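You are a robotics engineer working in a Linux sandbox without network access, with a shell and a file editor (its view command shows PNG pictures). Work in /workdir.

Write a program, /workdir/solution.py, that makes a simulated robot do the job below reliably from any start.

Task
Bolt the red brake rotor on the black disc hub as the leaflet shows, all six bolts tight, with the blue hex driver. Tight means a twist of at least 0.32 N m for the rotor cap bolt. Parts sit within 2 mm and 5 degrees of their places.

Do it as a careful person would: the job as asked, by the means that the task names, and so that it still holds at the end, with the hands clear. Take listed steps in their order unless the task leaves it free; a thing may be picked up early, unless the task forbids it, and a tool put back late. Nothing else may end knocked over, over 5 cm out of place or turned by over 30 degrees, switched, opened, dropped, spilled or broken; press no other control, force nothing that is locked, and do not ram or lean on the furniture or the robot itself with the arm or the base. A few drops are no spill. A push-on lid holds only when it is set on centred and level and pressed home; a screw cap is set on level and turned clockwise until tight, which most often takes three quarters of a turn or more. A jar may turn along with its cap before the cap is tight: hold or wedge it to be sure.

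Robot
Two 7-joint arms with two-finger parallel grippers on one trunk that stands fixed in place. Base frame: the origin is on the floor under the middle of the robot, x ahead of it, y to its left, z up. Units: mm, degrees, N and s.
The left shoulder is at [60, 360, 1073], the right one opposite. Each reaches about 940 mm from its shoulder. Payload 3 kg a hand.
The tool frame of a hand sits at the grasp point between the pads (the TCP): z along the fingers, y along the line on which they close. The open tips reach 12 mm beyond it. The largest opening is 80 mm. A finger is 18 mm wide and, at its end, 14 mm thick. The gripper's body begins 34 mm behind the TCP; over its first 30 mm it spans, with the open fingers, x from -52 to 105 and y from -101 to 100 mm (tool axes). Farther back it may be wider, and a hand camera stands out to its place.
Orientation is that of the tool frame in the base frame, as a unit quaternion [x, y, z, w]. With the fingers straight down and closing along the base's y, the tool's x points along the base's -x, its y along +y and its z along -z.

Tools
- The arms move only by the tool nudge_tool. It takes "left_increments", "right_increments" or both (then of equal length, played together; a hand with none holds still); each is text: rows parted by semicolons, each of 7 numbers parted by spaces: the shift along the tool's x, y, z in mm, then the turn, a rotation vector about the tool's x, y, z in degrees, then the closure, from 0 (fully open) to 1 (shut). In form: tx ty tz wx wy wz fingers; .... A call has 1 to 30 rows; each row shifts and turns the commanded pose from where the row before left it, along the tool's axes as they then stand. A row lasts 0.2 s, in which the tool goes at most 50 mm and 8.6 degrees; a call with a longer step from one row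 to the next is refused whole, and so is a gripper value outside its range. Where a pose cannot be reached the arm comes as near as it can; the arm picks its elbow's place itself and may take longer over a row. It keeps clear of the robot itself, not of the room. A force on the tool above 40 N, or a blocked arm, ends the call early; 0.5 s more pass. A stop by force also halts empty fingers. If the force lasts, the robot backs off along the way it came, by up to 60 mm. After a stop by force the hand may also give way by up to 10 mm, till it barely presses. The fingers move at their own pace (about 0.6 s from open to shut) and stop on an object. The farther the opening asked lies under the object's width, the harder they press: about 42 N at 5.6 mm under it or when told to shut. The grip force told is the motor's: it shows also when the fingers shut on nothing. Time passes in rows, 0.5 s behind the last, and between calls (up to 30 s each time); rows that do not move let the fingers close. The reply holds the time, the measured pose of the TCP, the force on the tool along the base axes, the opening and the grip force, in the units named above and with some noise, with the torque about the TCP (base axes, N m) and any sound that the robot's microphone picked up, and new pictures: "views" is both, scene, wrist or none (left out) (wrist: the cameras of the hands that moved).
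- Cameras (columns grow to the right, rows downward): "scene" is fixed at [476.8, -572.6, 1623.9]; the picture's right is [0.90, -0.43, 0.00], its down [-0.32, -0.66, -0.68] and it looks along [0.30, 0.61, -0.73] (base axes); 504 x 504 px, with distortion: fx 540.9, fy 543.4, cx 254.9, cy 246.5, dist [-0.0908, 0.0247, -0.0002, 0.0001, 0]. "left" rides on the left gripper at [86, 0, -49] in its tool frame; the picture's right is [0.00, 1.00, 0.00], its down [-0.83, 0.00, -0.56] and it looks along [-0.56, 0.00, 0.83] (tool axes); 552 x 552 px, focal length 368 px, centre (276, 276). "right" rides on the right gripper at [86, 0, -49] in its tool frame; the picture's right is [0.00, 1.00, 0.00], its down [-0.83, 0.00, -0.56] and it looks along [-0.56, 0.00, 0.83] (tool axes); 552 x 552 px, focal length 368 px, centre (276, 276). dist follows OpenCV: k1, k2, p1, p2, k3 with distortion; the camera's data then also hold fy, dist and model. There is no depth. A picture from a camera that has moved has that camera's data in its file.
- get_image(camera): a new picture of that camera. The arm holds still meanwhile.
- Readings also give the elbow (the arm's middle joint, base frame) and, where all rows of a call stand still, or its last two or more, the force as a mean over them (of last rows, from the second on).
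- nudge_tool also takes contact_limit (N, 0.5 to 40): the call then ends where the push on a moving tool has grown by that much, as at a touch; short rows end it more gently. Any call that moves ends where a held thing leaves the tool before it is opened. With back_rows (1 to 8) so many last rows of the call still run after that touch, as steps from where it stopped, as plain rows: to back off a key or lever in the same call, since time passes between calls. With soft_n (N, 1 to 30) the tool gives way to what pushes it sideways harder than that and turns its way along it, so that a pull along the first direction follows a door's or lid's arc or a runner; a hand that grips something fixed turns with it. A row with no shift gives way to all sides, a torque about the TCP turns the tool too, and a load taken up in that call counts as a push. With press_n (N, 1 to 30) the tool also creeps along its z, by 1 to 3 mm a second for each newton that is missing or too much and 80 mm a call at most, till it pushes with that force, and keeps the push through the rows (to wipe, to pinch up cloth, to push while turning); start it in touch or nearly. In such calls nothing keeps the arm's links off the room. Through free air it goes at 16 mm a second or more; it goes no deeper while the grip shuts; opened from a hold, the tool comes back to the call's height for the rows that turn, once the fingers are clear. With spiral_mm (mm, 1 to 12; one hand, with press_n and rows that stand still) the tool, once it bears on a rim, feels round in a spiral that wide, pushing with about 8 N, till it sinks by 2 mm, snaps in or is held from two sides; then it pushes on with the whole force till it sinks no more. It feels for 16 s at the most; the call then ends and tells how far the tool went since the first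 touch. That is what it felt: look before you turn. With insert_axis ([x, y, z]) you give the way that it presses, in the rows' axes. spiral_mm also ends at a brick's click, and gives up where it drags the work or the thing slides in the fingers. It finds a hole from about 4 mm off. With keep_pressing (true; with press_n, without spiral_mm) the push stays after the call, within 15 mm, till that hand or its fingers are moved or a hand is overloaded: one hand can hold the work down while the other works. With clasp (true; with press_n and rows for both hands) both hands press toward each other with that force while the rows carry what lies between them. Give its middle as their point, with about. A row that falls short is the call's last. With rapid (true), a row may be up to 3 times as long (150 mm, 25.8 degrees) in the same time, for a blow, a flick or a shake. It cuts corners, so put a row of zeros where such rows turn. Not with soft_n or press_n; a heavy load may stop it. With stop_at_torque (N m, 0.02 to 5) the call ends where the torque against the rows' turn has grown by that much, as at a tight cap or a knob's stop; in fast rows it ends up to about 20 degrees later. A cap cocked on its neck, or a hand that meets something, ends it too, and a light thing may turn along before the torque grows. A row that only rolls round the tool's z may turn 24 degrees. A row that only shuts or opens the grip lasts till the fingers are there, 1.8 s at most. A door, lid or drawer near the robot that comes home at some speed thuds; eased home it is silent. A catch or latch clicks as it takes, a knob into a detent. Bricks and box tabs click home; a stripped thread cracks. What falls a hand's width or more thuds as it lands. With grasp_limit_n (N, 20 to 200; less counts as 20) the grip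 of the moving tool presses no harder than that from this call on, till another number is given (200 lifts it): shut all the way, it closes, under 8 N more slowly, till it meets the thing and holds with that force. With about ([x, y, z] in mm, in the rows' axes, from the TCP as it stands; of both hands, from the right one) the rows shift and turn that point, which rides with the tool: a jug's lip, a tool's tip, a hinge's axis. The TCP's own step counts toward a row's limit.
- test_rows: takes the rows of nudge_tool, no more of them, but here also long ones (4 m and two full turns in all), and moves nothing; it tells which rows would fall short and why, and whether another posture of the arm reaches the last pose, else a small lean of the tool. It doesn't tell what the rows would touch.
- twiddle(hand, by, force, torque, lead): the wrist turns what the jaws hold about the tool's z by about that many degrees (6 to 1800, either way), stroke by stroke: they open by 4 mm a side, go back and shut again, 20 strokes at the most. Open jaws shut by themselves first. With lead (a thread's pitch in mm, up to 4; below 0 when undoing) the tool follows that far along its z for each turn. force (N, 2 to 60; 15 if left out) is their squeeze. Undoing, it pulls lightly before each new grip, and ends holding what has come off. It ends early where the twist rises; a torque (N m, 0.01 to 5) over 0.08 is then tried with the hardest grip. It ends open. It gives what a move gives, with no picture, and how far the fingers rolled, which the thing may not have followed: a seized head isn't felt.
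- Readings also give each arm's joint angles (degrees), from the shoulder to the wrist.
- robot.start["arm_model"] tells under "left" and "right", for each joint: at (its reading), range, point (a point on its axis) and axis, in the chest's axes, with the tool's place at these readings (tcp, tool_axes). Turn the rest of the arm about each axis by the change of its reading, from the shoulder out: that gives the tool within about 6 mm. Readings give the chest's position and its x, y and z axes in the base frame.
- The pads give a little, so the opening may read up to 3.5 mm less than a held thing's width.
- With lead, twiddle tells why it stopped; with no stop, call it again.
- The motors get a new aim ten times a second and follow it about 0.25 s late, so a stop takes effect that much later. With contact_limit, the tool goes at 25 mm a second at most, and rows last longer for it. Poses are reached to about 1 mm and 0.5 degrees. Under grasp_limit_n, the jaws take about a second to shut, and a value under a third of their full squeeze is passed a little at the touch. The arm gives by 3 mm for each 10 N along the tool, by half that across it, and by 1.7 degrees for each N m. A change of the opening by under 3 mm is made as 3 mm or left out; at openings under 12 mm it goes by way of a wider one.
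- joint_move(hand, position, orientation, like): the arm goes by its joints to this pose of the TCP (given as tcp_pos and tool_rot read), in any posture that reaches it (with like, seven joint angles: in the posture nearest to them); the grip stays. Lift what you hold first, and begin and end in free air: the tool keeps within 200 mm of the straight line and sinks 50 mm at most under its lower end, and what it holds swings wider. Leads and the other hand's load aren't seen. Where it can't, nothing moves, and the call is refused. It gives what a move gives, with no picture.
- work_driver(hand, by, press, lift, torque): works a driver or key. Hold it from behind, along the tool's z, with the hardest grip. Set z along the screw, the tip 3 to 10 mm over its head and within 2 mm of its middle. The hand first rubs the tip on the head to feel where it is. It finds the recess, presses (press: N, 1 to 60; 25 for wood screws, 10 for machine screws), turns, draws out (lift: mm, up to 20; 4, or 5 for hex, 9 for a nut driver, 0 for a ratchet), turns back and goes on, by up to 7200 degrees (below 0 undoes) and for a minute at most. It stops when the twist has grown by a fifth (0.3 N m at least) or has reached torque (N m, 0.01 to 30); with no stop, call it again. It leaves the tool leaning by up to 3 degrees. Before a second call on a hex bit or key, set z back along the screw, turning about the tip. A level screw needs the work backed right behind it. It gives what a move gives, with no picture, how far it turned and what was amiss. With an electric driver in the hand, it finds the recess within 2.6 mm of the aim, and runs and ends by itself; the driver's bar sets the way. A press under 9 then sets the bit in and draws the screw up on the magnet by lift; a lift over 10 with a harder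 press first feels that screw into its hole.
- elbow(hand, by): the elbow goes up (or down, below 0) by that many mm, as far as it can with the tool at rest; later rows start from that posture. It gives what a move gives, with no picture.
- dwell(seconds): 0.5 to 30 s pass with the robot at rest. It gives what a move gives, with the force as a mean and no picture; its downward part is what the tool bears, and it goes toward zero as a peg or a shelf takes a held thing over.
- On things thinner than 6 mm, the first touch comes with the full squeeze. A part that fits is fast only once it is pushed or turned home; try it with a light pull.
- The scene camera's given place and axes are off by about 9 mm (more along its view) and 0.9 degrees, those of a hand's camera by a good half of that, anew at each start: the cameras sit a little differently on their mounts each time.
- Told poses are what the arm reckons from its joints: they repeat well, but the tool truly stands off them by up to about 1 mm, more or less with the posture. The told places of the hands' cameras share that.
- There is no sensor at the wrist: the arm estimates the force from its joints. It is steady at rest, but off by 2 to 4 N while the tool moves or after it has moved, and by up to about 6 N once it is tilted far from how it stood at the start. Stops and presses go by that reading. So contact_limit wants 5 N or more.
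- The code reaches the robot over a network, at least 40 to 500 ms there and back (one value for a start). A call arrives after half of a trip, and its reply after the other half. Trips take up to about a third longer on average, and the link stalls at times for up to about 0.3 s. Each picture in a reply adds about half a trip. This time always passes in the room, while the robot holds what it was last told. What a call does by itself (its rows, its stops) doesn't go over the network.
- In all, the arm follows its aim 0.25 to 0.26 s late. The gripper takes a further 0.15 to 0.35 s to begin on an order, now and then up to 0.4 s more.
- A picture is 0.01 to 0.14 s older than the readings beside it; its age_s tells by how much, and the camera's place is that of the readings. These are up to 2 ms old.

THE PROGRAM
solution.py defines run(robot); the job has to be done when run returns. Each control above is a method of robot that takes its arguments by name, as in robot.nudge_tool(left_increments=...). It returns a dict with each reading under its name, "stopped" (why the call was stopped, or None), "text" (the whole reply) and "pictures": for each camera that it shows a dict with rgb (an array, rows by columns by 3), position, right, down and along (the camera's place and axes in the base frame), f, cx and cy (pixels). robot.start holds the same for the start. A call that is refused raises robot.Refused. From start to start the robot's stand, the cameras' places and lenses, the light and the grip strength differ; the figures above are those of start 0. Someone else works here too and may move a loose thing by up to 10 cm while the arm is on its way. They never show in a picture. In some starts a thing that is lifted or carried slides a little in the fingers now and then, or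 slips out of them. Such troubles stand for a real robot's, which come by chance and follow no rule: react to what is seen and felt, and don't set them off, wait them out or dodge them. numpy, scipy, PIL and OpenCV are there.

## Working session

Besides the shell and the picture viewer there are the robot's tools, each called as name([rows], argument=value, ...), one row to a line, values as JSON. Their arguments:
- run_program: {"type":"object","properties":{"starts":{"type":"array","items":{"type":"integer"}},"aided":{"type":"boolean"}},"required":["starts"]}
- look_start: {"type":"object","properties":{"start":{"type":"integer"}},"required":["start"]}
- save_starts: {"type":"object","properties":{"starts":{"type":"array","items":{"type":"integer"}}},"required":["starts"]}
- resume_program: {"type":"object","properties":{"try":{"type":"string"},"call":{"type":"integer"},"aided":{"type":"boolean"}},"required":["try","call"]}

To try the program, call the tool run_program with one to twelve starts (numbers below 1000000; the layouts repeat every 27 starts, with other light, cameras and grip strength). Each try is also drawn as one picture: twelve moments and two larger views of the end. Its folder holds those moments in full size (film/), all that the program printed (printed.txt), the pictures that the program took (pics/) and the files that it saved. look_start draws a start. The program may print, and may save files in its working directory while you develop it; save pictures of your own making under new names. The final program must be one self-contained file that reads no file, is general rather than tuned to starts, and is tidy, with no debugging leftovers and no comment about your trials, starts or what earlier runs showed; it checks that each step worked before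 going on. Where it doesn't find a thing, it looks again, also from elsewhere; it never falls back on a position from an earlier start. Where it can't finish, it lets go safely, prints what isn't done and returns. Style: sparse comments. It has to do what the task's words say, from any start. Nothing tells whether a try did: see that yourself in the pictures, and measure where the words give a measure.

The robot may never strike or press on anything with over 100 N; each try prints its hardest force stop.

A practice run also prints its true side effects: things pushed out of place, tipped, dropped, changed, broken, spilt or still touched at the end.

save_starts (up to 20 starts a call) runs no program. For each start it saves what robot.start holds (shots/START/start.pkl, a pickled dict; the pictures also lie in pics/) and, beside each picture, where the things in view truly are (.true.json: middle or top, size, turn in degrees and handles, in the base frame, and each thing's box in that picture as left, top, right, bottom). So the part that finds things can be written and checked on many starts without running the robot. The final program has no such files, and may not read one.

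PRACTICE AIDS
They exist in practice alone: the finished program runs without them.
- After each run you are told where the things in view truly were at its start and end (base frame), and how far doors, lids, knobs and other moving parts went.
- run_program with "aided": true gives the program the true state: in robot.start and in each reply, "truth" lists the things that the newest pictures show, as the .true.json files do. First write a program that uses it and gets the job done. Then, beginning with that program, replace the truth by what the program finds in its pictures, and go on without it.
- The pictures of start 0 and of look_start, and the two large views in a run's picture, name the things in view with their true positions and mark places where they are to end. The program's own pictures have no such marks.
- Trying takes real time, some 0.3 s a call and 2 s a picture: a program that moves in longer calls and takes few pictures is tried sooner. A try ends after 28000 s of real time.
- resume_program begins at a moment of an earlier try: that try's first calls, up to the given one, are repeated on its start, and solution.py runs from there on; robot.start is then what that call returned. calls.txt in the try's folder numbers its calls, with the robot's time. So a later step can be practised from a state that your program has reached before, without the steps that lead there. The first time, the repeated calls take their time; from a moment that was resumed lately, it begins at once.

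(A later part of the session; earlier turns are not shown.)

```bash
cd /workdir && cat dev/a_head.py dev/b_vis.py
```

```text
"""Bolts the brake rotor on the disc hub: the left arm sets the rotor, the right arm fits and drives the bolts."""
from collections import namedtuple
from contextlib import suppress
from itertools import islice, product

import cv2
import numpy as np
from scipy.ndimage import map_coordinates
from scipy.optimize import differential_evolution, least_squares
from scipy.spatial.distance import cdist
from scipy.spatial.transform import Rotation

UP = np.array([0.0, 0.0, 1.0])
DOWN = np.diag([-1.0, 1.0, -1.0])


class Trouble(Exception):
    pass


class Stuck(Trouble):
    pass


def vec(x=0.0, y=0.0, z=0.0):
    return np.array([x, y, z], float)


def rot(axis, degrees):
    return Rotation.from_euler(axis, degrees, degrees=True).as_matrix()


def spin(vector):
    return Rotation.from_rotvec(vector, degrees=True).as_matrix()


def polar(radius, degrees, z=0.0):
    a = np.radians(degrees)
    return np.stack(np.broadcast_arrays(radius * np.cos(a), radius * np.sin(a), z), -1)


def bearing(v):
    return np.degrees(np.arctan2(v[1], v[0]))


def level(v):
    return np.hypot(v[..., 0], v[..., 1])


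def wrap(angle, period=360.0):
    return (angle + period / 2) % period - period / 2


def unit(v):
    return v / (np.linalg.norm(v, axis=-1, keepdims=True) + 1e-9)


class Pose:
    def __init__(self, p, R=np.eye(3)):
        self.p, self.R = np.array(p, float), np.array(R, float)

    def __call__(self, points):
        return np.asarray(points, float) @ self.R.T + self.p

    def __matmul__(self, other):
        return Pose(self(other.p), self.R @ other.R)

    def inverse(self):
        return Pose(-self.p @ self.R, self.R.T)

    def moved(self, shift, turn=(0, 0, 0)):
        return Pose(self.p + shift, spin(turn) @ self.R)

    @property
    def yaw(self):
        return bearing(self.R[:, 0])

    @property
    def tilt(self):
        return np.degrees(np.arccos(min(1.0, abs(self.R[2, 2]))))


def upright(p, yaw):
    return Pose(p, rot('z', yaw))


# ---------------------------------------------------------------- pictures

CHANNELS = {'light': (.33, .34, .33), 'dark': (-.33, -.34, -.33), 'red': (1, -.7, -.3), 'blue': (-.7, -.3, 1),
            'wood': (1, -.3, -.7), 'cool': (0, .5, .5), 'crimson': (1, -1.5, .5)}
CAMERA = Pose([86, 0, -48.9], Rotation.from_matrix([[0, -.8271, -.5621], [1, 0, 0], [0, -.5621, .8271]]).as_matrix())


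class View:
    """A hand camera's picture. mount, the camera's offset from its nominal place, is shared by its pictures."""

    def __init__(self, picture, tcp, mount, opening):
        axes = np.array([picture['right'], picture['down'], picture['along']]).T
        self.tool = Pose(tcp, Rotation.from_matrix(axes).as_matrix() @ CAMERA.R.T)
        self.nominal = self.tool @ CAMERA
        self.rgb = picture['rgb'].astype(np.float32)
        self.f, self.centre = picture['f'], np.array([picture['cx'], picture['cy']]) - 0.5
        self.mount, self.opening = mount, opening
        self.cache = {'all': np.ones(self.rgb.shape[:2], np.float32)}
        self.hide_fingers()

    def hide_fingers(self):
        self.cache['free'] = self.cache['all'].copy()
        for side in (1, -1):
            for ys, zs in (((-.5, 15), (-5, 12)), ((8, 30), (-34, -4))):
                self.hide(self.tool(box((-9.5, 9.5), side * (self.opening / 2 + np.array(ys)), zs)))

    def hide(self, solid):
        cv2.fillConvexPoly(self.cache['free'], cv2.convexHull(self.project(solid).astype(np.int32)), 0)

    def camera(self, mount=None):
        mount = self.mount if mount is None else mount
        return self.nominal @ Pose(mount[:3], spin(mount[3:]))

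    def project(self, points, mount=None):
        q = self.camera(mount).inverse()(points)
        return q[..., :2] / np.maximum(q[..., 2:], 1.0) * self.f + self.centre

    def channel(self, name):
        if name not in self.cache:
            if name in CHANNELS:
                image = cv2.GaussianBlur(self.rgb @ np.float32(CHANNELS[name]), (0, 0), 0.7)
            elif name == 'black':
                light = self.channel('light')
                image = np.clip(2.6 - 3 * light / np.median(light), 0, 1)
            elif name == 'log':
                image = np.log(self.channel('light') + 8)
            elif name == 'colour':
                image = np.log(cv2.GaussianBlur(self.rgb, (0, 0), 0.7) + 15)
            elif name == 'glint':
                steel = self.channel('colour').min(2)
                bars = (np.uint8(stencil([(oblong(12.5, 0.5), 1)], 12, 1, yaw) > 0.5) for yaw in range(0, 180, 15))
                broad = np.max([cv2.morphologyEx(steel, cv2.MORPH_OPEN, bar) for bar in bars], 0)
                image = cv2.GaussianBlur(np.clip(steel - broad - 0.1, 0, 0.5), (0, 0), 3) * self.channel('free')
            elif name == 'gloom':
                image = -60 * self.channel('log')
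            else:
                image = self.channel(name[:-4]) / (self.channel('light') + 15)
            self.cache[name] = image
        return self.cache[name]

    def sample(self, name, uv):
        return map_coordinates(self.channel(name), [uv[..., 1], uv[..., 0]], order=1)

    def plan(self, name, centre, half, step):
        """The level plane through centre as seen from above (rows along y), and where the picture covers it."""
        axis = np.arange(-half, half + step / 2, step)
        grid = np.dstack([*np.meshgrid(axis, axis), np.zeros((len(axis),) * 2)]) + centre
        uv = self.project(grid).astype(np.float32)
        image, free = (cv2.remap(self.channel(n), uv[..., 0], uv[..., 1], cv2.INTER_LINEAR) for n in (name, 'free'))
        return image, free > 0.99


class Edge:
    """A closed flat outline, counterclockwise round where the channel is high, on a wall that deep."""

    def __init__(self, points, channel, wall=0.0, step=4.0):
        ring = np.vstack([points, points[:1]])
        s = np.r_[0, np.cumsum(np.linalg.norm(np.diff(ring, axis=0), axis=1))]
        at = np.linspace(0, s[-1], max(6, int(s[-1] / step)), endpoint=False) + 0.3

        def on_ring(d):
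            return np.stack([np.interp(d, s, ring[:, i], period=s[-1]) for i in range(3)], -1)

        self.points, self.tangents = on_ring(at), unit(on_ring(at + step / 4) - on_ring(at - step / 4))
        self.channel, self.wall = channel, wall

    def samples(self, camera):
        outward = np.cross(self.tangents, UP)
        sight = self.points - camera.p
        shows_wall = np.sum(outward * sight, 1) < 0
        normals = unit(np.cross(sight, self.tangents))
        return self.points - np.outer(shows_wall, UP) * self.wall, normals


class Solid:
    """A convex body on which the channel is high; it is seen by its silhouette."""

    def __init__(self, points, channel, step=4.0):
        self.points, self.channel, self.step = np.reshape(points, (-1, 3)), channel, step

    def samples(self, camera):
        q = camera.inverse()(self.points)
        hull = cv2.convexHull(np.float32(q[:, :2] / np.maximum(q[:, 2:], 1.0)), returnPoints=False).ravel()
        ring = self.points[np.r_[hull, hull[0]]]
        s = np.r_[0, np.cumsum(np.linalg.norm(np.diff(ring, axis=0), axis=1))]
        at = np.arange(self.step / 2, s[-1], self.step)
        points = np.stack([np.interp(at, s, ring[:, i]) for i in range(3)], -1)
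        tangents = np.diff(ring, axis=0)[np.searchsorted(s, at) - 1]
        return points, unit(np.cross(tangents, points - camera.p))


class Line:
    """A straight edge; the channel falls toward outward."""

    def __init__(self, start, end, outward, channel, n=10):
        self.points, self.outward, self.channel = np.linspace(start, end, n), outward, channel

    def samples(self, camera):
        normals = unit(np.cross(self.points - camera.p, self.points[-1] - self.points[0]))
        return self.points, normals * np.sign(normals @ self.outward)[:, None]


def circle(radius, centre=(0, 0, 0), n=24):
    return polar(radius, np.arange(n) * 360 / n) + centre


def cylinder(radius, low, high, centre=(0, 0, 0)):
    return np.vstack([circle(radius, vec(z=z) + centre) for z in (low, high)])


def oblong(x, y):
    return np.array([[-x, -y, 0], [x, -y, 0], [x, y, 0], [-x, y, 0]], float)


def box(xs, ys, zs):
    return np.stack(np.meshgrid(xs, ys, zs, indexing='ij'), -1).reshape(-1, 3).astype(float)


def find_edges(view, model, pose, reach, within='free'):
    """Model points in view, their normals in the picture, and the best edge within reach pixels of each."""
    camera = pose.inverse() @ view.camera()
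    offsets = np.arange(-reach - 1.5, reach + 1.6, 0.5)
    found = []
    for channel in sorted({piece.channel for piece in model}):
        points, normals = map(np.vstack, zip(*(piece.samples(camera) for piece in model if piece.channel == channel)))
        uv = view.project(pose(points))
        normals = unit((normals @ camera.R)[:, :2])
        line = uv[:, None] + offsets[:, None] * normals[:, None]
        seen = view.sample(within, line[:, [0, -1]]).min(1) > 0.99
        points, normals, uv, line = points[seen], normals[seen], uv[seen], line[seen]
        profile = view.sample(channel, line)
        fall, inner = profile[:, :-4] - profile[:, 4:], offsets[2:-2]
        peaks = (fall[:, 1:-1] >= fall[:, :-2]) & (fall[:, 1:-1] > fall[:, 2:])
        best = np.argmax(peaks * fall[:, 1:-1] * np.exp(-0.5 * (inner[1:-1] / reach) ** 2), 1) + 1
        row = np.arange(len(best))
        a, b, c = fall[row, best - 1], fall[row, best], fall[row, best + 1]
        offset = inner[best] + 0.25 * (a - c) / np.minimum(a - 2 * b + c, -1e-6)
        weight = peaks[row, best - 1] * np.clip((b - 2) / (4 + 0.1 * view.sample('light', uv)), 0, 1)
        found.append(np.c_[points, normals, uv + np.clip(offset, -reach, reach)[:, None] * normals, weight])
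    return np.vstack(found)


LEVEL, FLAT, FREE = (0, 1, 2, 5), (0, 1, 5), (0, 1, 2, 3, 4, 5)


def pad_outline(opening):
    edges = [((8.7, 9.55, -3), (8.7, 9.5, 9.5), (0, 1, 0)), ((-7.5, 8, -4.75), (7.5, 8, -4.75), (0, 1, 0)),
             ((8.7, 7.5, 11.06), (8.7, 1.5, 11.06), (0, 0, 1)), ((-8.7, 1.5, -4.3), (-8.7, 6.5, -4.3), (-1, 0, 0))]
    return [Line(*((np.add(p, vec(y=opening / 2)) * side) for p in (a, b)), np.multiply(out, side), 'dark')
            for side in ([1, 1, 1], [1, -1, 1]) for a, b, out in edges]


def softened(miss, scale):
    return np.sign(miss) * scale * np.sqrt(np.log1p((miss / scale) ** 2))


def misses(view, pose, edges, mount=None):
    return np.sum((view.project(pose(edges[:, :3]), mount) - edges[:, 5:7]) * edges[:, 3:5], 1)


def match(model, views, pose):
    """The share of the outline that lies on edges, in the picture where it is least."""
    found = [(v, find_edges(v, model, pose, 2)) for v in views]
    return min(np.sum((abs(misses(v, pose, e)) < 1) & (e[:, 7] > 0.25)) / max(len(e), 10) for v, e in found)


def mean_match(model, views, pose):
    return np.mean([match(model, [view], pose) for view in views])


def fit(model, views, pose, free=LEVEL, reaches=(6, 4, 2.5, 2), calibrate=False):
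    """Refines the free parts of a pose and, on request, the camera's mount."""
    mount, n = views[0].mount, len(free)

    def changed(x):
        step = np.zeros(6)
        step[list(free)] = x[:n]
        return pose.moved(step[:3], step[3:])

    def cost(x):
        at, trial = changed(x), mount + x[n:] if calibrate else None
        miss = np.concatenate([misses(v, fixed or at, e, trial) for v, fixed, e in found])
        prior = trial / np.repeat([5, .5 if model else .01], 3) if calibrate else []
        return np.r_[softened(miss, reach / 4) * np.sqrt(weights), prior, x[:n] * 0.02]

    for reach in reaches:
        found = [(v, None, find_edges(v, model, pose, reach)) for v in views if model]
        if calibrate:
            found += [(v, v.tool, find_edges(v, pad_outline(v.opening), v.tool, reach, 'all')) for v in views]
        weights = np.concatenate([e[:, 7] for _, _, e in found])
        if weights.sum() < 4:
            break
        x = least_squares(cost, np.zeros(n + 6 * calibrate), x_scale='jac', max_nfev=15).x
        pose = changed(x)
        if calibrate:
            mount += x[n:]
    return pose


def seat_camera(views):
    """Finds the camera's place on its mount from the finger pads, which stay put while the background changes."""
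    view = views[0]
    points, normals = map(np.vstack, zip(*(line.samples(CAMERA) for line in pad_outline(view.opening))))
    across = 3 * unit((normals @ CAMERA.R)[:, :2])

    def contrast(shifts):
        q = CAMERA.inverse()(points) - shifts[:, None]
        uv = np.float32(q[..., :2] / q[..., 2:] * view.f + view.centre)
        step = np.mean([v.sample('log', uv + across) - v.sample('log', uv - across) for v in views], 0)
        step = np.clip(step, -.2, 1) * (abs(uv - view.centre).max(2) < view.centre[0] - 4)
        step = step.reshape(len(shifts), 8, -1).mean(2)
        return step[:, [0, 1, 4, 5]].min(1) + 2 * step.mean(1)

    layers = np.stack([box(range(-18, 19), range(-18, 19), [z]) for z in range(-22, 23)])
    view.mount[:] = *layers.reshape(-1, 3)[np.argmax([contrast(layer) for layer in layers])], 0, 0, 0
    fit([], views, view.tool, (), calibrate=True)
    for v in views:
        v.hide_fingers()


def stencil(polygons, half, step, yaw):
    """A plan-view template from (outline, value) pairs."""
    fine, size = step / 4, int(half / step) * 2 + 1
    image = np.zeros((size * 4,) * 2, np.float32)
    for outline, value in polygons:
        pixels = (outline @ rot('z', yaw).T)[:, :2] / fine + size * 2 - 0.5
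        cv2.fillPoly(image, [np.round(pixels).astype(np.int32)], value)
    return cv2.resize(image, (size, size), interpolation=cv2.INTER_AREA)


def correlate(image, template):
    return cv2.filter2D(np.float32(image), -1, np.float32(template), borderType=cv2.BORDER_CONSTANT)


def peak(score, centre, step):
    row, column = np.unravel_index(np.argmax(score), score.shape)
    return score[row, column], centre + vec(column - score.shape[1] // 2, row - score.shape[0] // 2) * step


def densest(views, mark, size, centre, half):
    """The point of a box round which all the pictures show most of a mark: a channel and its least value."""
    grid = centre + box(*(np.arange(-h, h + 1, 8) for h in half))
    score = 1.0
    for view in views:
        blur = size * view.f / np.linalg.norm(view.camera().p - centre)
        view.cache['density'] = cv2.GaussianBlur(np.float32(view.channel(mark[0]) > mark[1]), (0, 0), blur)
        score = score * (view.sample('density', view.project(grid)) + 0.01)
    return Pose(grid[np.argmax(score)]) if score.max() > 0.05 ** len(views) else None


def evolve(cost, bounds, rounds, seed=0):
    return differential_evolution(cost, bounds, maxiter=rounds, popsize=rounds, tol=0, recombination=0.9, seed=seed,
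                                  polish=False, updating='deferred', vectorized=True)


def hunt(views, sketch, centre, half, tilt, yaw):
    """The pose, however tilted, that lays a sketch's points on their marks, or beside them where it says so."""
    maps = []
    for view in views:
        for points, (channel, least), on in sketch:
            marked = view.channel(channel) > least
            image = np.sqrt(cv2.distanceTransform(np.uint8(~marked), cv2.DIST_L2, 3)) if on else 3 * marked
            maps.append((view, points, np.float32(np.where(view.channel('free'), image, 1))))

    def turns(x):
        return spin(x[:, 3:] * [1, 1, 0]) @ spin(x[:, 3:] * [0, 0, 1])

    def cost(x):
        R, total = turns(x.T).transpose(0, 2, 1), 0
        for view, points, image in maps:
            uv = np.float32(view.project(points @ R + x.T[:, None, :3] + centre))
            total += cv2.remap(image, uv[..., 0], uv[..., 1], cv2.INTER_LINEAR, borderValue=3).mean(1)
        return total

    bounds = [(-b, b) for b in (half, half, half, tilt, tilt, yaw)]
    x = min((evolve(cost, bounds, 70, seed) for seed in range(2)), key=lambda result: result.fun).x
    return Pose(centre + x[:3], turns(x[None])[0])
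```

```bash
cd /workdir && cat dev/c_parts.py
```

```text
# ---------------------------------------------------------------- the parts

HOLE_RADIUS = 22.0
HOLES = -3.0 + 60 * np.arange(6)

# Rotor: the origin is the middle of its top face. A window is given by radius and the angles of its two sides.
WINDOW = np.array([[29.5, -15, 14], [31, -19.2, 19.6], [34, -18.7, 23.7], [36, -17.8, 25.9], [39, -16.1, 29.5],
                   [42, -14.5, 32.5], [45, -12.7, 35.7], [48, -11.1, 38.4], [51, -9.2, 41.3], [54, -7.5, 43.9],
                   [57, -5.6, 46.6], [60, -3.9, 48.8], [62, -2.5, 48.6], [63, 0, 46]])
WINDOWS = [np.vstack([polar(WINDOW[:, 0], WINDOW[:, 2]), polar(63, np.arange(42, 0, -4)),
                      polar(WINDOW[::-1, 0], WINDOW[::-1, 1]), polar(29.5, np.arange(-10, 14, 5))]) @ rot('z', a)
           for a in range(0, 360, 60)]
ROTOR = ([Edge(w, 'red', wall=2) for w in WINDOWS]
         + [Edge(circle(65.2, n=90), 'red'), Edge(circle(79.7, n=90), 'light', wall=0.8)]
         + [Edge(circle(2.4, polar(69 if k % 2 else 74.5, 10 * k, -0.3)), 'dark', step=2.5) for k in range(36)])
SPOKES, PANES = (np.vstack([polar(rows[:, 0], rows[:, 1:].mean(1) + a) for a in range(first, 360, 60)])
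                 for rows, first in ((WINDOW[1:-2:2], 30), (WINDOW[3:-3:2], 0)))
RED = 'crimsonness', 0.65
ROTOR_SKETCH = [(np.vstack([SPOKES, circle(25, n=12), circle(64, n=18)]), RED, True),
                (np.vstack([PANES, circle(8, n=6), circle(72, n=18)]), RED, False)]
PEG_HEIGHT = 30.0

# Hub: the origin is on its axis, level with the tops of the six bosses.
HUB_HEIGHT, UNDER_FLANGE = 121.0, -21.6
CAP = [Solid(cylinder(9.45, 4.8, 9.8), 'light', 2)]
FLANGES = [Solid(cylinder(29, z, z + 3.3), 'dark') for z in (UNDER_FLANGE, -71.5)]
HUB_BODY = CAP + FLANGES
HUB_HOLES = [Edge(circle(2.3, polar(HOLE_RADIUS, a)), 'dark', step=1.5) for a in HOLES]


def find_hub(view, centre, half, z):
    step, score = 2.0, 0
    for height, outer, inner, weight in ((-19, 27, 0, 1), (-70, 27, 0, 1), (9, 7, 0, -.7), (0, 21, 14, .7),
                                         (-19, 42, 34, -1), (-70, 42, 34, -1)):
        image = np.multiply(*view.plan('black', vec(centre[0], centre[1], z + height), half + 44, step))
        ring = stencil([(circle(outer), 1), (circle(inner), 0)], outer + 2, step, 0)
        score = score + weight * correlate(image, ring / ring.sum())
    score, p = peak(score, vec(centre[0], centre[1], z), step)
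    return Pose(p) if score > 1.0 else None


def fit_hub(views, guess):
    body = fit(HUB_BODY, views, guess, (0, 1, 2), (9, 6, 4, 2.5))

    def hole_contrast(yaw):
        holes = body.p + polar(HOLE_RADIUS, HOLES + yaw)[:, None]
        return sum(np.median(v.sample('log', v.project(holes + circle(3.5, n=12))), 1).sum()
                   - v.sample('log', v.project(holes + circle(1, n=6))).mean(1).sum() for v in views)

    yaw = max(np.arange(-30, 30), key=hole_contrast)
    return fit(HUB_BODY + HUB_HOLES, views, upright(body.p, yaw), reaches=(3, 2, 2))


# Rack: the origin is the middle of its top face; it runs along its y.
RACK_HEIGHT = 18.0
SLOTS = [vec(y=y) for y in range(70, -71, -28)]
RACK = [Solid(box((-7.1, 7.1), (-81.8, 81.8), (-RACK_HEIGHT, 0)), 'wood', 3)]


def head_at(top):
    return Edge(circle(4.0, top - UP * 0.7), 'cool', step=1.2)


# Bolt: the origin is the middle of the head's top.
HEAD_HEIGHT, BOLT_LENGTH = 5.0, 13.0
HEAD = [head_at(vec())]
RECESS = [Edge(circle(2.2, vec(z=-0.3)), 'dark', step=0.8)]
SHANK = [Solid(cylinder(2.35, 1.25 - BOLT_LENGTH, -6), 'cool', 0.5)]
# A loose bolt's rims and sides as points and tangents, about its middle, with y toward the camera.
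RIMS = (3.95, 6.3, 15), (2.2, 6.5, 30), (3.95, 1.5, 15), (2.1, -6.4, 30)
BOLT_OUTLINE = np.array([(polar(r, a, z), polar(1, a + 90)) for r, z, step in RIMS for a in np.arange(7.5, 360, step)]
                        + [(vec(side * (4 if z > 1.5 else 2.35), 0, z), UP)
                           for side in (1, -1) for z in np.arange(-5.3, 6)])


def head_shows(views, top):
    return mean_match(HEAD, views, fit(HEAD, views, Pose(top), (0, 1), (3, 2))) > 0.62


def fit_loose_bolt(views, middle):
    """Gives a score and the bolt's pose. Steel mirrors its surroundings, so any change across the outline counts."""
    points, tangents = BOLT_OUTLINE[:, 0], BOLT_OUTLINE[:, 1]

    def inside(q):
        return (abs(q[..., 2]) < 6.5) & (level(q) < np.where(q[..., 2] > 1.5, 3.9, 2.05))

    def cost(x):
        centres, axes, score = middle + x[:3].T, polar(np.sin(x[3]), x[4], np.cos(x[3])), 0
        for view in views:
            eye = unit(view.camera().p - middle)
            side = unit(np.cross(eye, axes))
            R = np.stack([side, np.cross(axes, side), axes], 1)
            uv, onward = (view.project(q @ R + centres[:, None]) for q in (points, points + tangents))
            across, eye = unit(onward - uv)[..., ::-1] * [1, -1], (R @ eye)[:, None]
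            a, b = (cv2.remap(view.channel('colour'), np.float32(uv + k * across), None, cv2.INTER_LINEAR)
                    for k in (1, -1))
            hidden = np.any([inside(points + step * eye) for step in (0.5, 2, 4, 7)], 0)
            change = np.minimum(2 * np.linalg.norm(a - b, axis=2), 1) - 0.45
            score += np.sum(change * ~hidden * np.linalg.norm(np.cross(tangents, eye), axis=2), 1) / len(views)
        return -score

    rests = (0, 1), (70, 80), (70, 80), (40, 90), (90, 140), (179, 180)
    fits = (evolve(cost, [(-5, 5)] * 3 + [np.radians(tilts), (0, 360)], 32, seed) for seed, tilts in enumerate(rests))
    found = min(fits, key=lambda result: result.fun)
    R = rot('z', found.x[4]) @ rot('y', np.degrees(found.x[3]))
    return -found.fun, Pose(middle + found.x[:3], R) @ Pose(UP * BOLT_LENGTH / 2)


def find_rack(view, centre, half, board):
    middle, step, found = vec(centre[0], centre[1], board + RACK_HEIGHT / 2), 2.0, []
    image, covered = view.plan('woodness', middle, half + 108, step)
    wood = np.clip(5 * image - 0.5, 0, 1) * covered
    for yaw in range(-45, 46, 3):
        t = stencil([(oblong(32, 102), -1), (oblong(8, 82), 1)], 108, step, yaw)
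        found.append((*peak(correlate(wood, t / np.where(t > 0, t[t > 0].sum(), -t[t < 0].sum())), middle, step), yaw))
    score, p, yaw = max(found, key=lambda f: f[0])
    return upright(p + UP * RACK_HEIGHT / 2, yaw) if score > 0.55 else None


# Driver: the origin is the middle of the handle, which runs along its x. Block: the origin is the mouth of its hole.
def rounded_box(x, y, z, r):
    ball = np.vstack([circle(r * np.cos(a), vec(z=r * np.sin(a)), 16) for a in np.radians(np.arange(-90, 91, 22.5))])
    return box((r - x, x - r), (r - y, y - r), (r - z, z - r))[:, None] + ball


TIP = vec(z=-113.7)
HANDLE = [Solid(rounded_box(38.7, 8.25, 9.35, 4.5), 'blue', 1.5)]
SHAFT = [Solid(cylinder(1.65, 0, 35), 'gloom', 1), Line((-1.75, -0.7, 0), (-1.75, 0.7, 0), (-1, 0, 0), 'gloom', 30)]
DRIVER = HANDLE + [Solid(cylinder(5, -26.5, -12), 'blue', 2), Solid(cylinder(2.1, TIP[2], -34), 'gloom', 2)]
BLUE = 'blueness', 0.45
HANDLE_SKETCH = [(box((-36, -18, 0, 18, 36), (-6, 6), (-7, 7)), BLUE, True)]
BLOCK_HEIGHT = 39.5
BLOCK = [Solid(box((-15.9, 15.9), (-15.9, 15.9), (-BLOCK_HEIGHT, 0)), 'wood', 3)]


def fit_fallen_driver(views, middle):
    """Finds the handle by its colour, then tries the shaft all round it."""
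    handle = hunt(views, HANDLE_SKETCH, middle, 25, 180, 100)
    poses = [fit(DRIVER, views, handle @ Pose(vec(), rot('x', a)), FREE, (10, 6, 4, 2)) for a in range(0, 360, 15)]
    scores = {pose: mean_match(DRIVER, views, pose) for pose in poses if np.linalg.norm(pose.p - handle.p) < 15}
    dbg('fallen', scores and max(scores, key=scores.get), max(scores.values(), default=0))  #D
    return max(scores, key=scores.get) if max(scores.values(), default=0) > 0.45 else None


def shaft_end(view, handle):
    """Follows the dark shaft outward; gives how far its end lies off the model's tip, along the handle."""
    along = np.arange(25, -35, -0.25)
    light = view.sample('log', view.project(handle(TIP + box(along, (-1.2, 0, 1.2), [0])))).reshape(-1, 3).min(1)
    return along[np.argmax(light > np.median(light[:40]) + 0.5)] + 1.75


def tip_shows(view, handle):
    """Whether the picture is dark at the tip, and light beyond it and to both sides."""
    light = view.sample('log', view.project(handle(TIP + [vec(0.5), vec(-3.3), vec(0, 3), vec(0, -3)])))
    return light[1:].min() > light[0] + 0.5
```

```bash
cd /workdir && cat dev/d_arm.py; wc -l dev/e_job.py; cat dev/drop.py dev/h_bolt1.py dev/h_rotor1.py
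```

```text
# ---------------------------------------------------------------- the arms

REACH, WRIST, KNUCKLE, ROLLS = 709.0, 207.0, 88.0, (-112, 195)
FINGERTIP, PAD_HEEL = 12.0, vec(-9, 0, -4.75)
GRIP_WIDTHS = {'rotor': (14.8, 19.8), 'bolt': (4.3, 9.3), 'driver': (14.5, 19.5), 'fallen part': (0.6, 22)}
# Boxes in the tool frame: the palm, the block on its back, the camera, the wrist and its knob.
HAND = [((-22, 22), (-104, 104), (-112, -34)), ((-52, 0), (-18, 18), (-85, -38)), ((0, 105), (-15, 15), (-104, -38)),
        ((-44, 44), (-44, 44), (-400, -100)), ((-75, -20), (-75, -20), (-150, -105))]
CORNERS = np.vstack([box(xs, ys, zs[1:]) for xs, ys, zs in HAND])


def hand_pose(p, yaw, pitch=0.0):
    """Fingers down. At yaw 0 the camera is on the robot's side; a pitch swings the fingers away from the camera."""
    return Pose(p, rot('z', yaw) @ rot('y', -pitch) @ DOWN)


def gap(boxes, points):
    return min(np.linalg.norm(points - np.clip(points, *np.transpose(b)), axis=1).min(initial=999) for b in boxes)


def swept(boxes):
    """The room that these boxes of the tool take on their way in along the fingers."""
    return [(xs, ys, (-400, zs[1])) for xs, ys, zs in boxes]


def fingers(opening):
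    return [((-9.2, 9.2), sorted(side * (opening / 2 + np.array(ys))), (-34, front)) for side in (1, -1)
            for ys, front in (((0, 14.5), FINGERTIP), ((8, 30), -4))]


def hand_clearance(tool, points):
    return gap(swept(HAND), tool.inverse()(points))


def finger_clearance(tool, opening, points):
    return gap(swept(fingers(opening)), tool.inverse()(points))


def fingertips(tool, opening):
    return tool(box((-9, 9), np.outer((1, -1), (opening / 2, opening / 2 + 14)).ravel(), [FINGERTIP]))


def lowest_fingertip(tool, opening):
    return fingertips(tool, opening)[:, 2].min()


class Arm:
    def __init__(self, robot, side):
        self.robot, self.side, self.hand = robot, side, 1 if side == 'right' else -1
        self.shoulder = robot.start['chest position'] + vec(60, -360 * self.hand)
        self.closure, self.opening, self.floor, self.holds, self.mount = 0.0, 80.0, 988.0, None, np.zeros(6)
        self.load, self.parking = vec(), hand_pose(vec(400, -400 * self.hand, 1150), 0)
        self.read(robot.start)
        self.aim = self.source = self.pose

    def read(self, reply):
        names = 'tcp_pos', 'tool_rot', 'gripper_width', 'ft_force', 'torque'
        p, quaternion, self.width, self.force, torque = (reply[f'{self.side}_{name}'] for name in names)
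        self.pose = Pose(p, Rotation.from_quat(quaternion).as_matrix())
        self.twist = -self.pose.R[:, 2] @ torque

    def spare(self, pose):
        """How much farther the arm could stretch at this pose."""
        x, y, z = pose.inverse()(self.shoulder) + vec(z=WRIST)
        return REACH - np.hypot(z, np.hypot(x, y) - KNUCKLE)

    def sags(self, pose):
        """With the fingers nearly level and pointing away, the wrist's knuckle hangs down to the table."""
        return pose.R[:, 2] @ unit((pose.p - self.shoulder) * [1, 1, 0]) > 0.75

    def split(self, pose):
        """Place, lean (a rotation vector) and yaw, the yaw unwound to the wrist's range."""
        lean = unit(np.cross(pose.R[:, 2], UP)) * np.degrees(np.arccos(np.clip(-pose.R[2, 2], -1, 1)))
        azimuth = bearing(pose.p - self.shoulder)
        roll = self.hand * (bearing(spin(-lean) @ -pose.R[:, 0]) - azimuth)
        return np.r_[pose.p, lean, azimuth + self.hand * (wrap(roll - 45) + 45)]

    def can_roll(self, pose):
        return ROLLS[0] <= self.hand * (self.split(pose)[6] - bearing(pose.p - self.shoulder)) <= ROLLS[1]

    def reaches(self, pose):
        return self.spare(pose) >= 0 and self.can_roll(pose)

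    def yaw_at(self, place, roll):
        return bearing(place - self.shoulder) + self.hand * roll

    def leaned(self, pose, pivot):
        """The pose, swung about the pivot toward the shoulder until the arm reaches it."""
        axis = unit(np.cross(UP, self.shoulder - pivot))
        for angle in np.arange(0, 45, 0.25):
            swung = Pose(pivot, spin(axis * angle)) @ pose.moved(-pivot)
            if self.spare(swung) >= 0:
                return swung
        raise Trouble(f'out of the {self.side} arm\'s reach')

    def increments(self, rows):
        texts = (' '.join(f'{v:.4f}' for v in (*row, self.closure)) for row in rows)
        return {f'{self.side}_increments': '; '.join(texts)}

    def send(self, rows, **options):
        """Runs the rows; tells whether one of the stops that were asked for ended them."""
        reply = self.robot.nudge_tool(**self.increments(rows), **options)
        self.read(reply)
        stop, short = reply['stopped'] or '', 'out of reach' in reply['text']
        if stop or short:
            self.aim = self.pose
        if self.holds and (np.clip(self.width, *GRIP_WIDTHS[self.holds]) != self.width or 'left the tool' in stop):
            lost, self.holds = self.holds, None
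            raise Trouble(f'the {lost} is not in the fingers')
        if stop and 'asked' not in stop and 'left the tool' not in stop and 'contact_limit' not in options:
            raise Trouble(f'the {self.side} hand was {stop}')
        if short:
            raise Stuck(f'the {self.side} arm falls short')
        return bool(stop)

    def path(self, goals, mm, degrees):
        """Poses in small steps from the aim through the goals, and the rows that lead to them."""
        poses, start = [self.aim], self.split(self.aim)
        for end in map(self.split, goals):
            step = end - start
            n = int(np.ceil(max(np.linalg.norm(step[:3]) / mm, np.linalg.norm(step[3:]) / degrees) - 1e-3))
            poses += [Pose(s[:3], spin(s[3:6]) @ rot('z', s[6]) @ DOWN) for s in np.linspace(start, end, n + 1)[1:]]
            start = end
        steps = [a.inverse() @ b for a, b in zip(poses, poses[1:])]
        return poses, [[*step.p, *Rotation.from_matrix(step.R).as_rotvec(degrees=True)] for step in steps]

    def go(self, *goals, mm=45.0, degrees=8.0, hold=0, **options):
        poses, rows = self.path(goals, mm, degrees)
        rows += [[0] * 6] * hold
        for first in range(0, len(rows), 30):
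            self.aim = poses[min(first + 30, len(poses) - 1)]
            if self.send(rows[first:first + 30], **options):
                return True
        return False

    def raised(self, pose):
        """The pose drawn back along the fingers, or lifted if they lie flat, until hand and load clear everything."""
        hanging = np.vstack([CORNERS, vec(z=FINGERTIP), self.load if self.holds else vec()])
        back = -pose.R[:, 2] if pose.tilt < 45 else UP
        return self.leaned(pose.moved(back / back[2] * max(0, self.floor - pose(hanging)[:, 2].min())), pose.p)

    def travel(self, goal, **options):
        try:
            self.go(self.raised(self.aim), self.raised(goal), goal, **options)
        except Stuck:
            self.unwind()
            self.go(self.raised(goal), goal, **options)

    def unwind(self):
        """Rises as far as it can, then goes by its joints to the parking place, in the posture that it began with."""
        with suppress(Stuck):
            self.go(self.raised(self.aim), self.raised(self.aim).moved(UP * 60), mm=10)
        self.read(self.robot.joint_move(hand=self.side, position=self.parking.p.tolist(), orientation=[0, 1, 0, 0],
                                        like=list(self.robot.start[f'{self.side}_joint angles'])))
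        self.aim = self.pose

    def manages(self, *goals):
        """Asks the robot whether the arm can travel to these poses in turn."""
        stations = [pose for goal in goals for pose in (self.raised(goal), goal, self.raised(goal))]
        _, rows = self.path([self.raised(self.aim), *stations[:-1]], 150, 35)
        return len(rows) <= 30 and self.robot.test_rows(**self.increments(rows))['text'].startswith('every row')

    def correct(self):
        """Takes half of the measured miss into the aim; the other half is the joints' friction."""
        turn = Rotation.from_matrix(self.pose.R @ self.aim.R.T).as_rotvec(degrees=True)
        self.aim = self.aim.moved((self.pose.p - self.aim.p) / 2, turn / 2)

    def settle(self, goal):
        for _ in range(3):
            self.go(goal, mm=4, hold=2)
            if level(self.pose.p - goal.p) < 0.4:
                break
            self.correct()

    def roll(self, angle, pivot, step, before=(), after=0, **options):
        """Turns about the tool's z through a point of the tool, clockwise as seen from above."""
        n = int(np.ceil(abs(angle) / min(step, max(8, 100 / (level(pivot) + 0.1)))))
        self.aim = self.aim @ Pose(pivot + vec(z=sum(before)), rot('z', angle)) @ Pose(-pivot)
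        rows = [[0, 0, z, 0, 0, 0] for z in before] + [[0, 0, 0, 0, 0, angle / n]] * n + [[0] * 6] * after
        return self.send(rows, about=pivot.round(2).tolist(), **options)

    def touch(self, goal, mm=1.0, limit=5, slack=2):
        """Goes toward the goal until something is in the way; tells whether something is."""
        way = unit(goal.p - self.aim.p)
        for _ in range(3):
            before = self.pose.p
            if not self.go(goal, mm=mm, contact_limit=limit) or (self.pose.p - before) @ way < 1:
                break
        return (goal.p - self.pose.p) @ way > slack

    def ease(self, lift=0.0):
        """Stops pressing down."""
        self.go(Pose([*self.aim.p[:2], self.pose.p[2] + lift], self.aim.R))

    def open(self, width):
        self.closure, self.opening, self.holds = 1 - width / 80, width, None
        self.go(hold=1)

    def shut(self, name, points):
        self.closure = 1.0
        self.go(hold=1)
        self.holds, self.source, self.load = name, self.pose, self.pose.inverse()(points)
        self.go(hold=1)

    def let_go(self):
        """Sets what the hand holds down where it was taken, and opens."""
        if self.holds:
            self.travel(self.leaned(self.source.moved(UP * 60), self.source.p), mm=25, hold=2)
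            self.touch(self.source.moved(-UP), 2, 7)
        self.open(self.opening)

    def look(self):
        view = View(self.robot.get_image(camera=self.side)['pictures'][self.side], self.pose.p, self.mount, self.width)
        self.pose = view.tool
        self.correct()
        return view

    def vantage(self, target, distance, roll=0.0, pitch=0.0):
        R = hand_pose(target, self.yaw_at(target, roll), pitch).R
        return self.leaned(Pose(target - R @ CAMERA(vec(z=distance)), R), target)

    def look_at(self, *aim):
        self.travel(self.vantage(*aim), hold=2)
        return self.look()

    def look_round(self, target, distance, turns):
        views = [self.look_at(target, distance, *turn) for turn in turns]
        if not self.mount.any():
            seat_camera(views)
        return views

    def park(self):
        self.travel(self.parking)
948 dev/e_job.py


# DROPS: {thing: how many times it is let go in mid-travel}
import random
_go = Arm.go
DROPPED = []
def go(self, *goals, **options):
    caller = sys._getframe(1)
    if not (caller.f_code.co_name == 'travel' and caller.f_back.f_code.co_name in ('mount_rotor', 'lower_bolt', 'tighten') and DROPS.get(self.holds, 0) > 0
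            and caller.f_back.f_back.f_code.co_name != 'return_bolt' and random.random() < CHANCE):
        return _go(self, *goals, **options)
    DROPS[self.holds] -= 1
    rows = []
    self.send = lambda r, **o: rows.extend(r)
    _go(self, *goals, **options)
    del self.send
    at = random.randrange(0, max(1, min(len(rows) - 5, 13)))
    rows = rows[:at + 4]
    wide = 1 - (GRIP_WIDTHS[self.holds][1] + 6.5) / 80
    text = '; '.join(' '.join(f'{v:.4f}' for v in (*row, 1.0 if i < at else wide)) for i, row in enumerate(rows))
    self.read(self.robot.nudge_tool(**{self.side + '_increments': text})); self.aim = self.pose
    dbg('DROPPED', self.holds, at, len(rows), self.pose)
    DROPPED.append(self.holds)
    _go(self, hold=2)
Arm.go = go
CHANCE = 1
DROPS = {'bolt': 3}
PATIENCE = 8
_next = _Job.next_step
_failed = failed
def failed(job, trouble):
    _failed(job, trouble)
    job.hopeless = 'no room' in str(trouble)
_Job.next_step = lambda job: None if getattr(job, 'hopeless', 0) or len(job.heights) >= 1 and not DROPS['bolt'] else _next(job)
DROPS = {'rotor': 1}
_next = _Job.next_step
_Job.next_step = lambda job: None if job.mounted and job.surveyed else _next(job)
```

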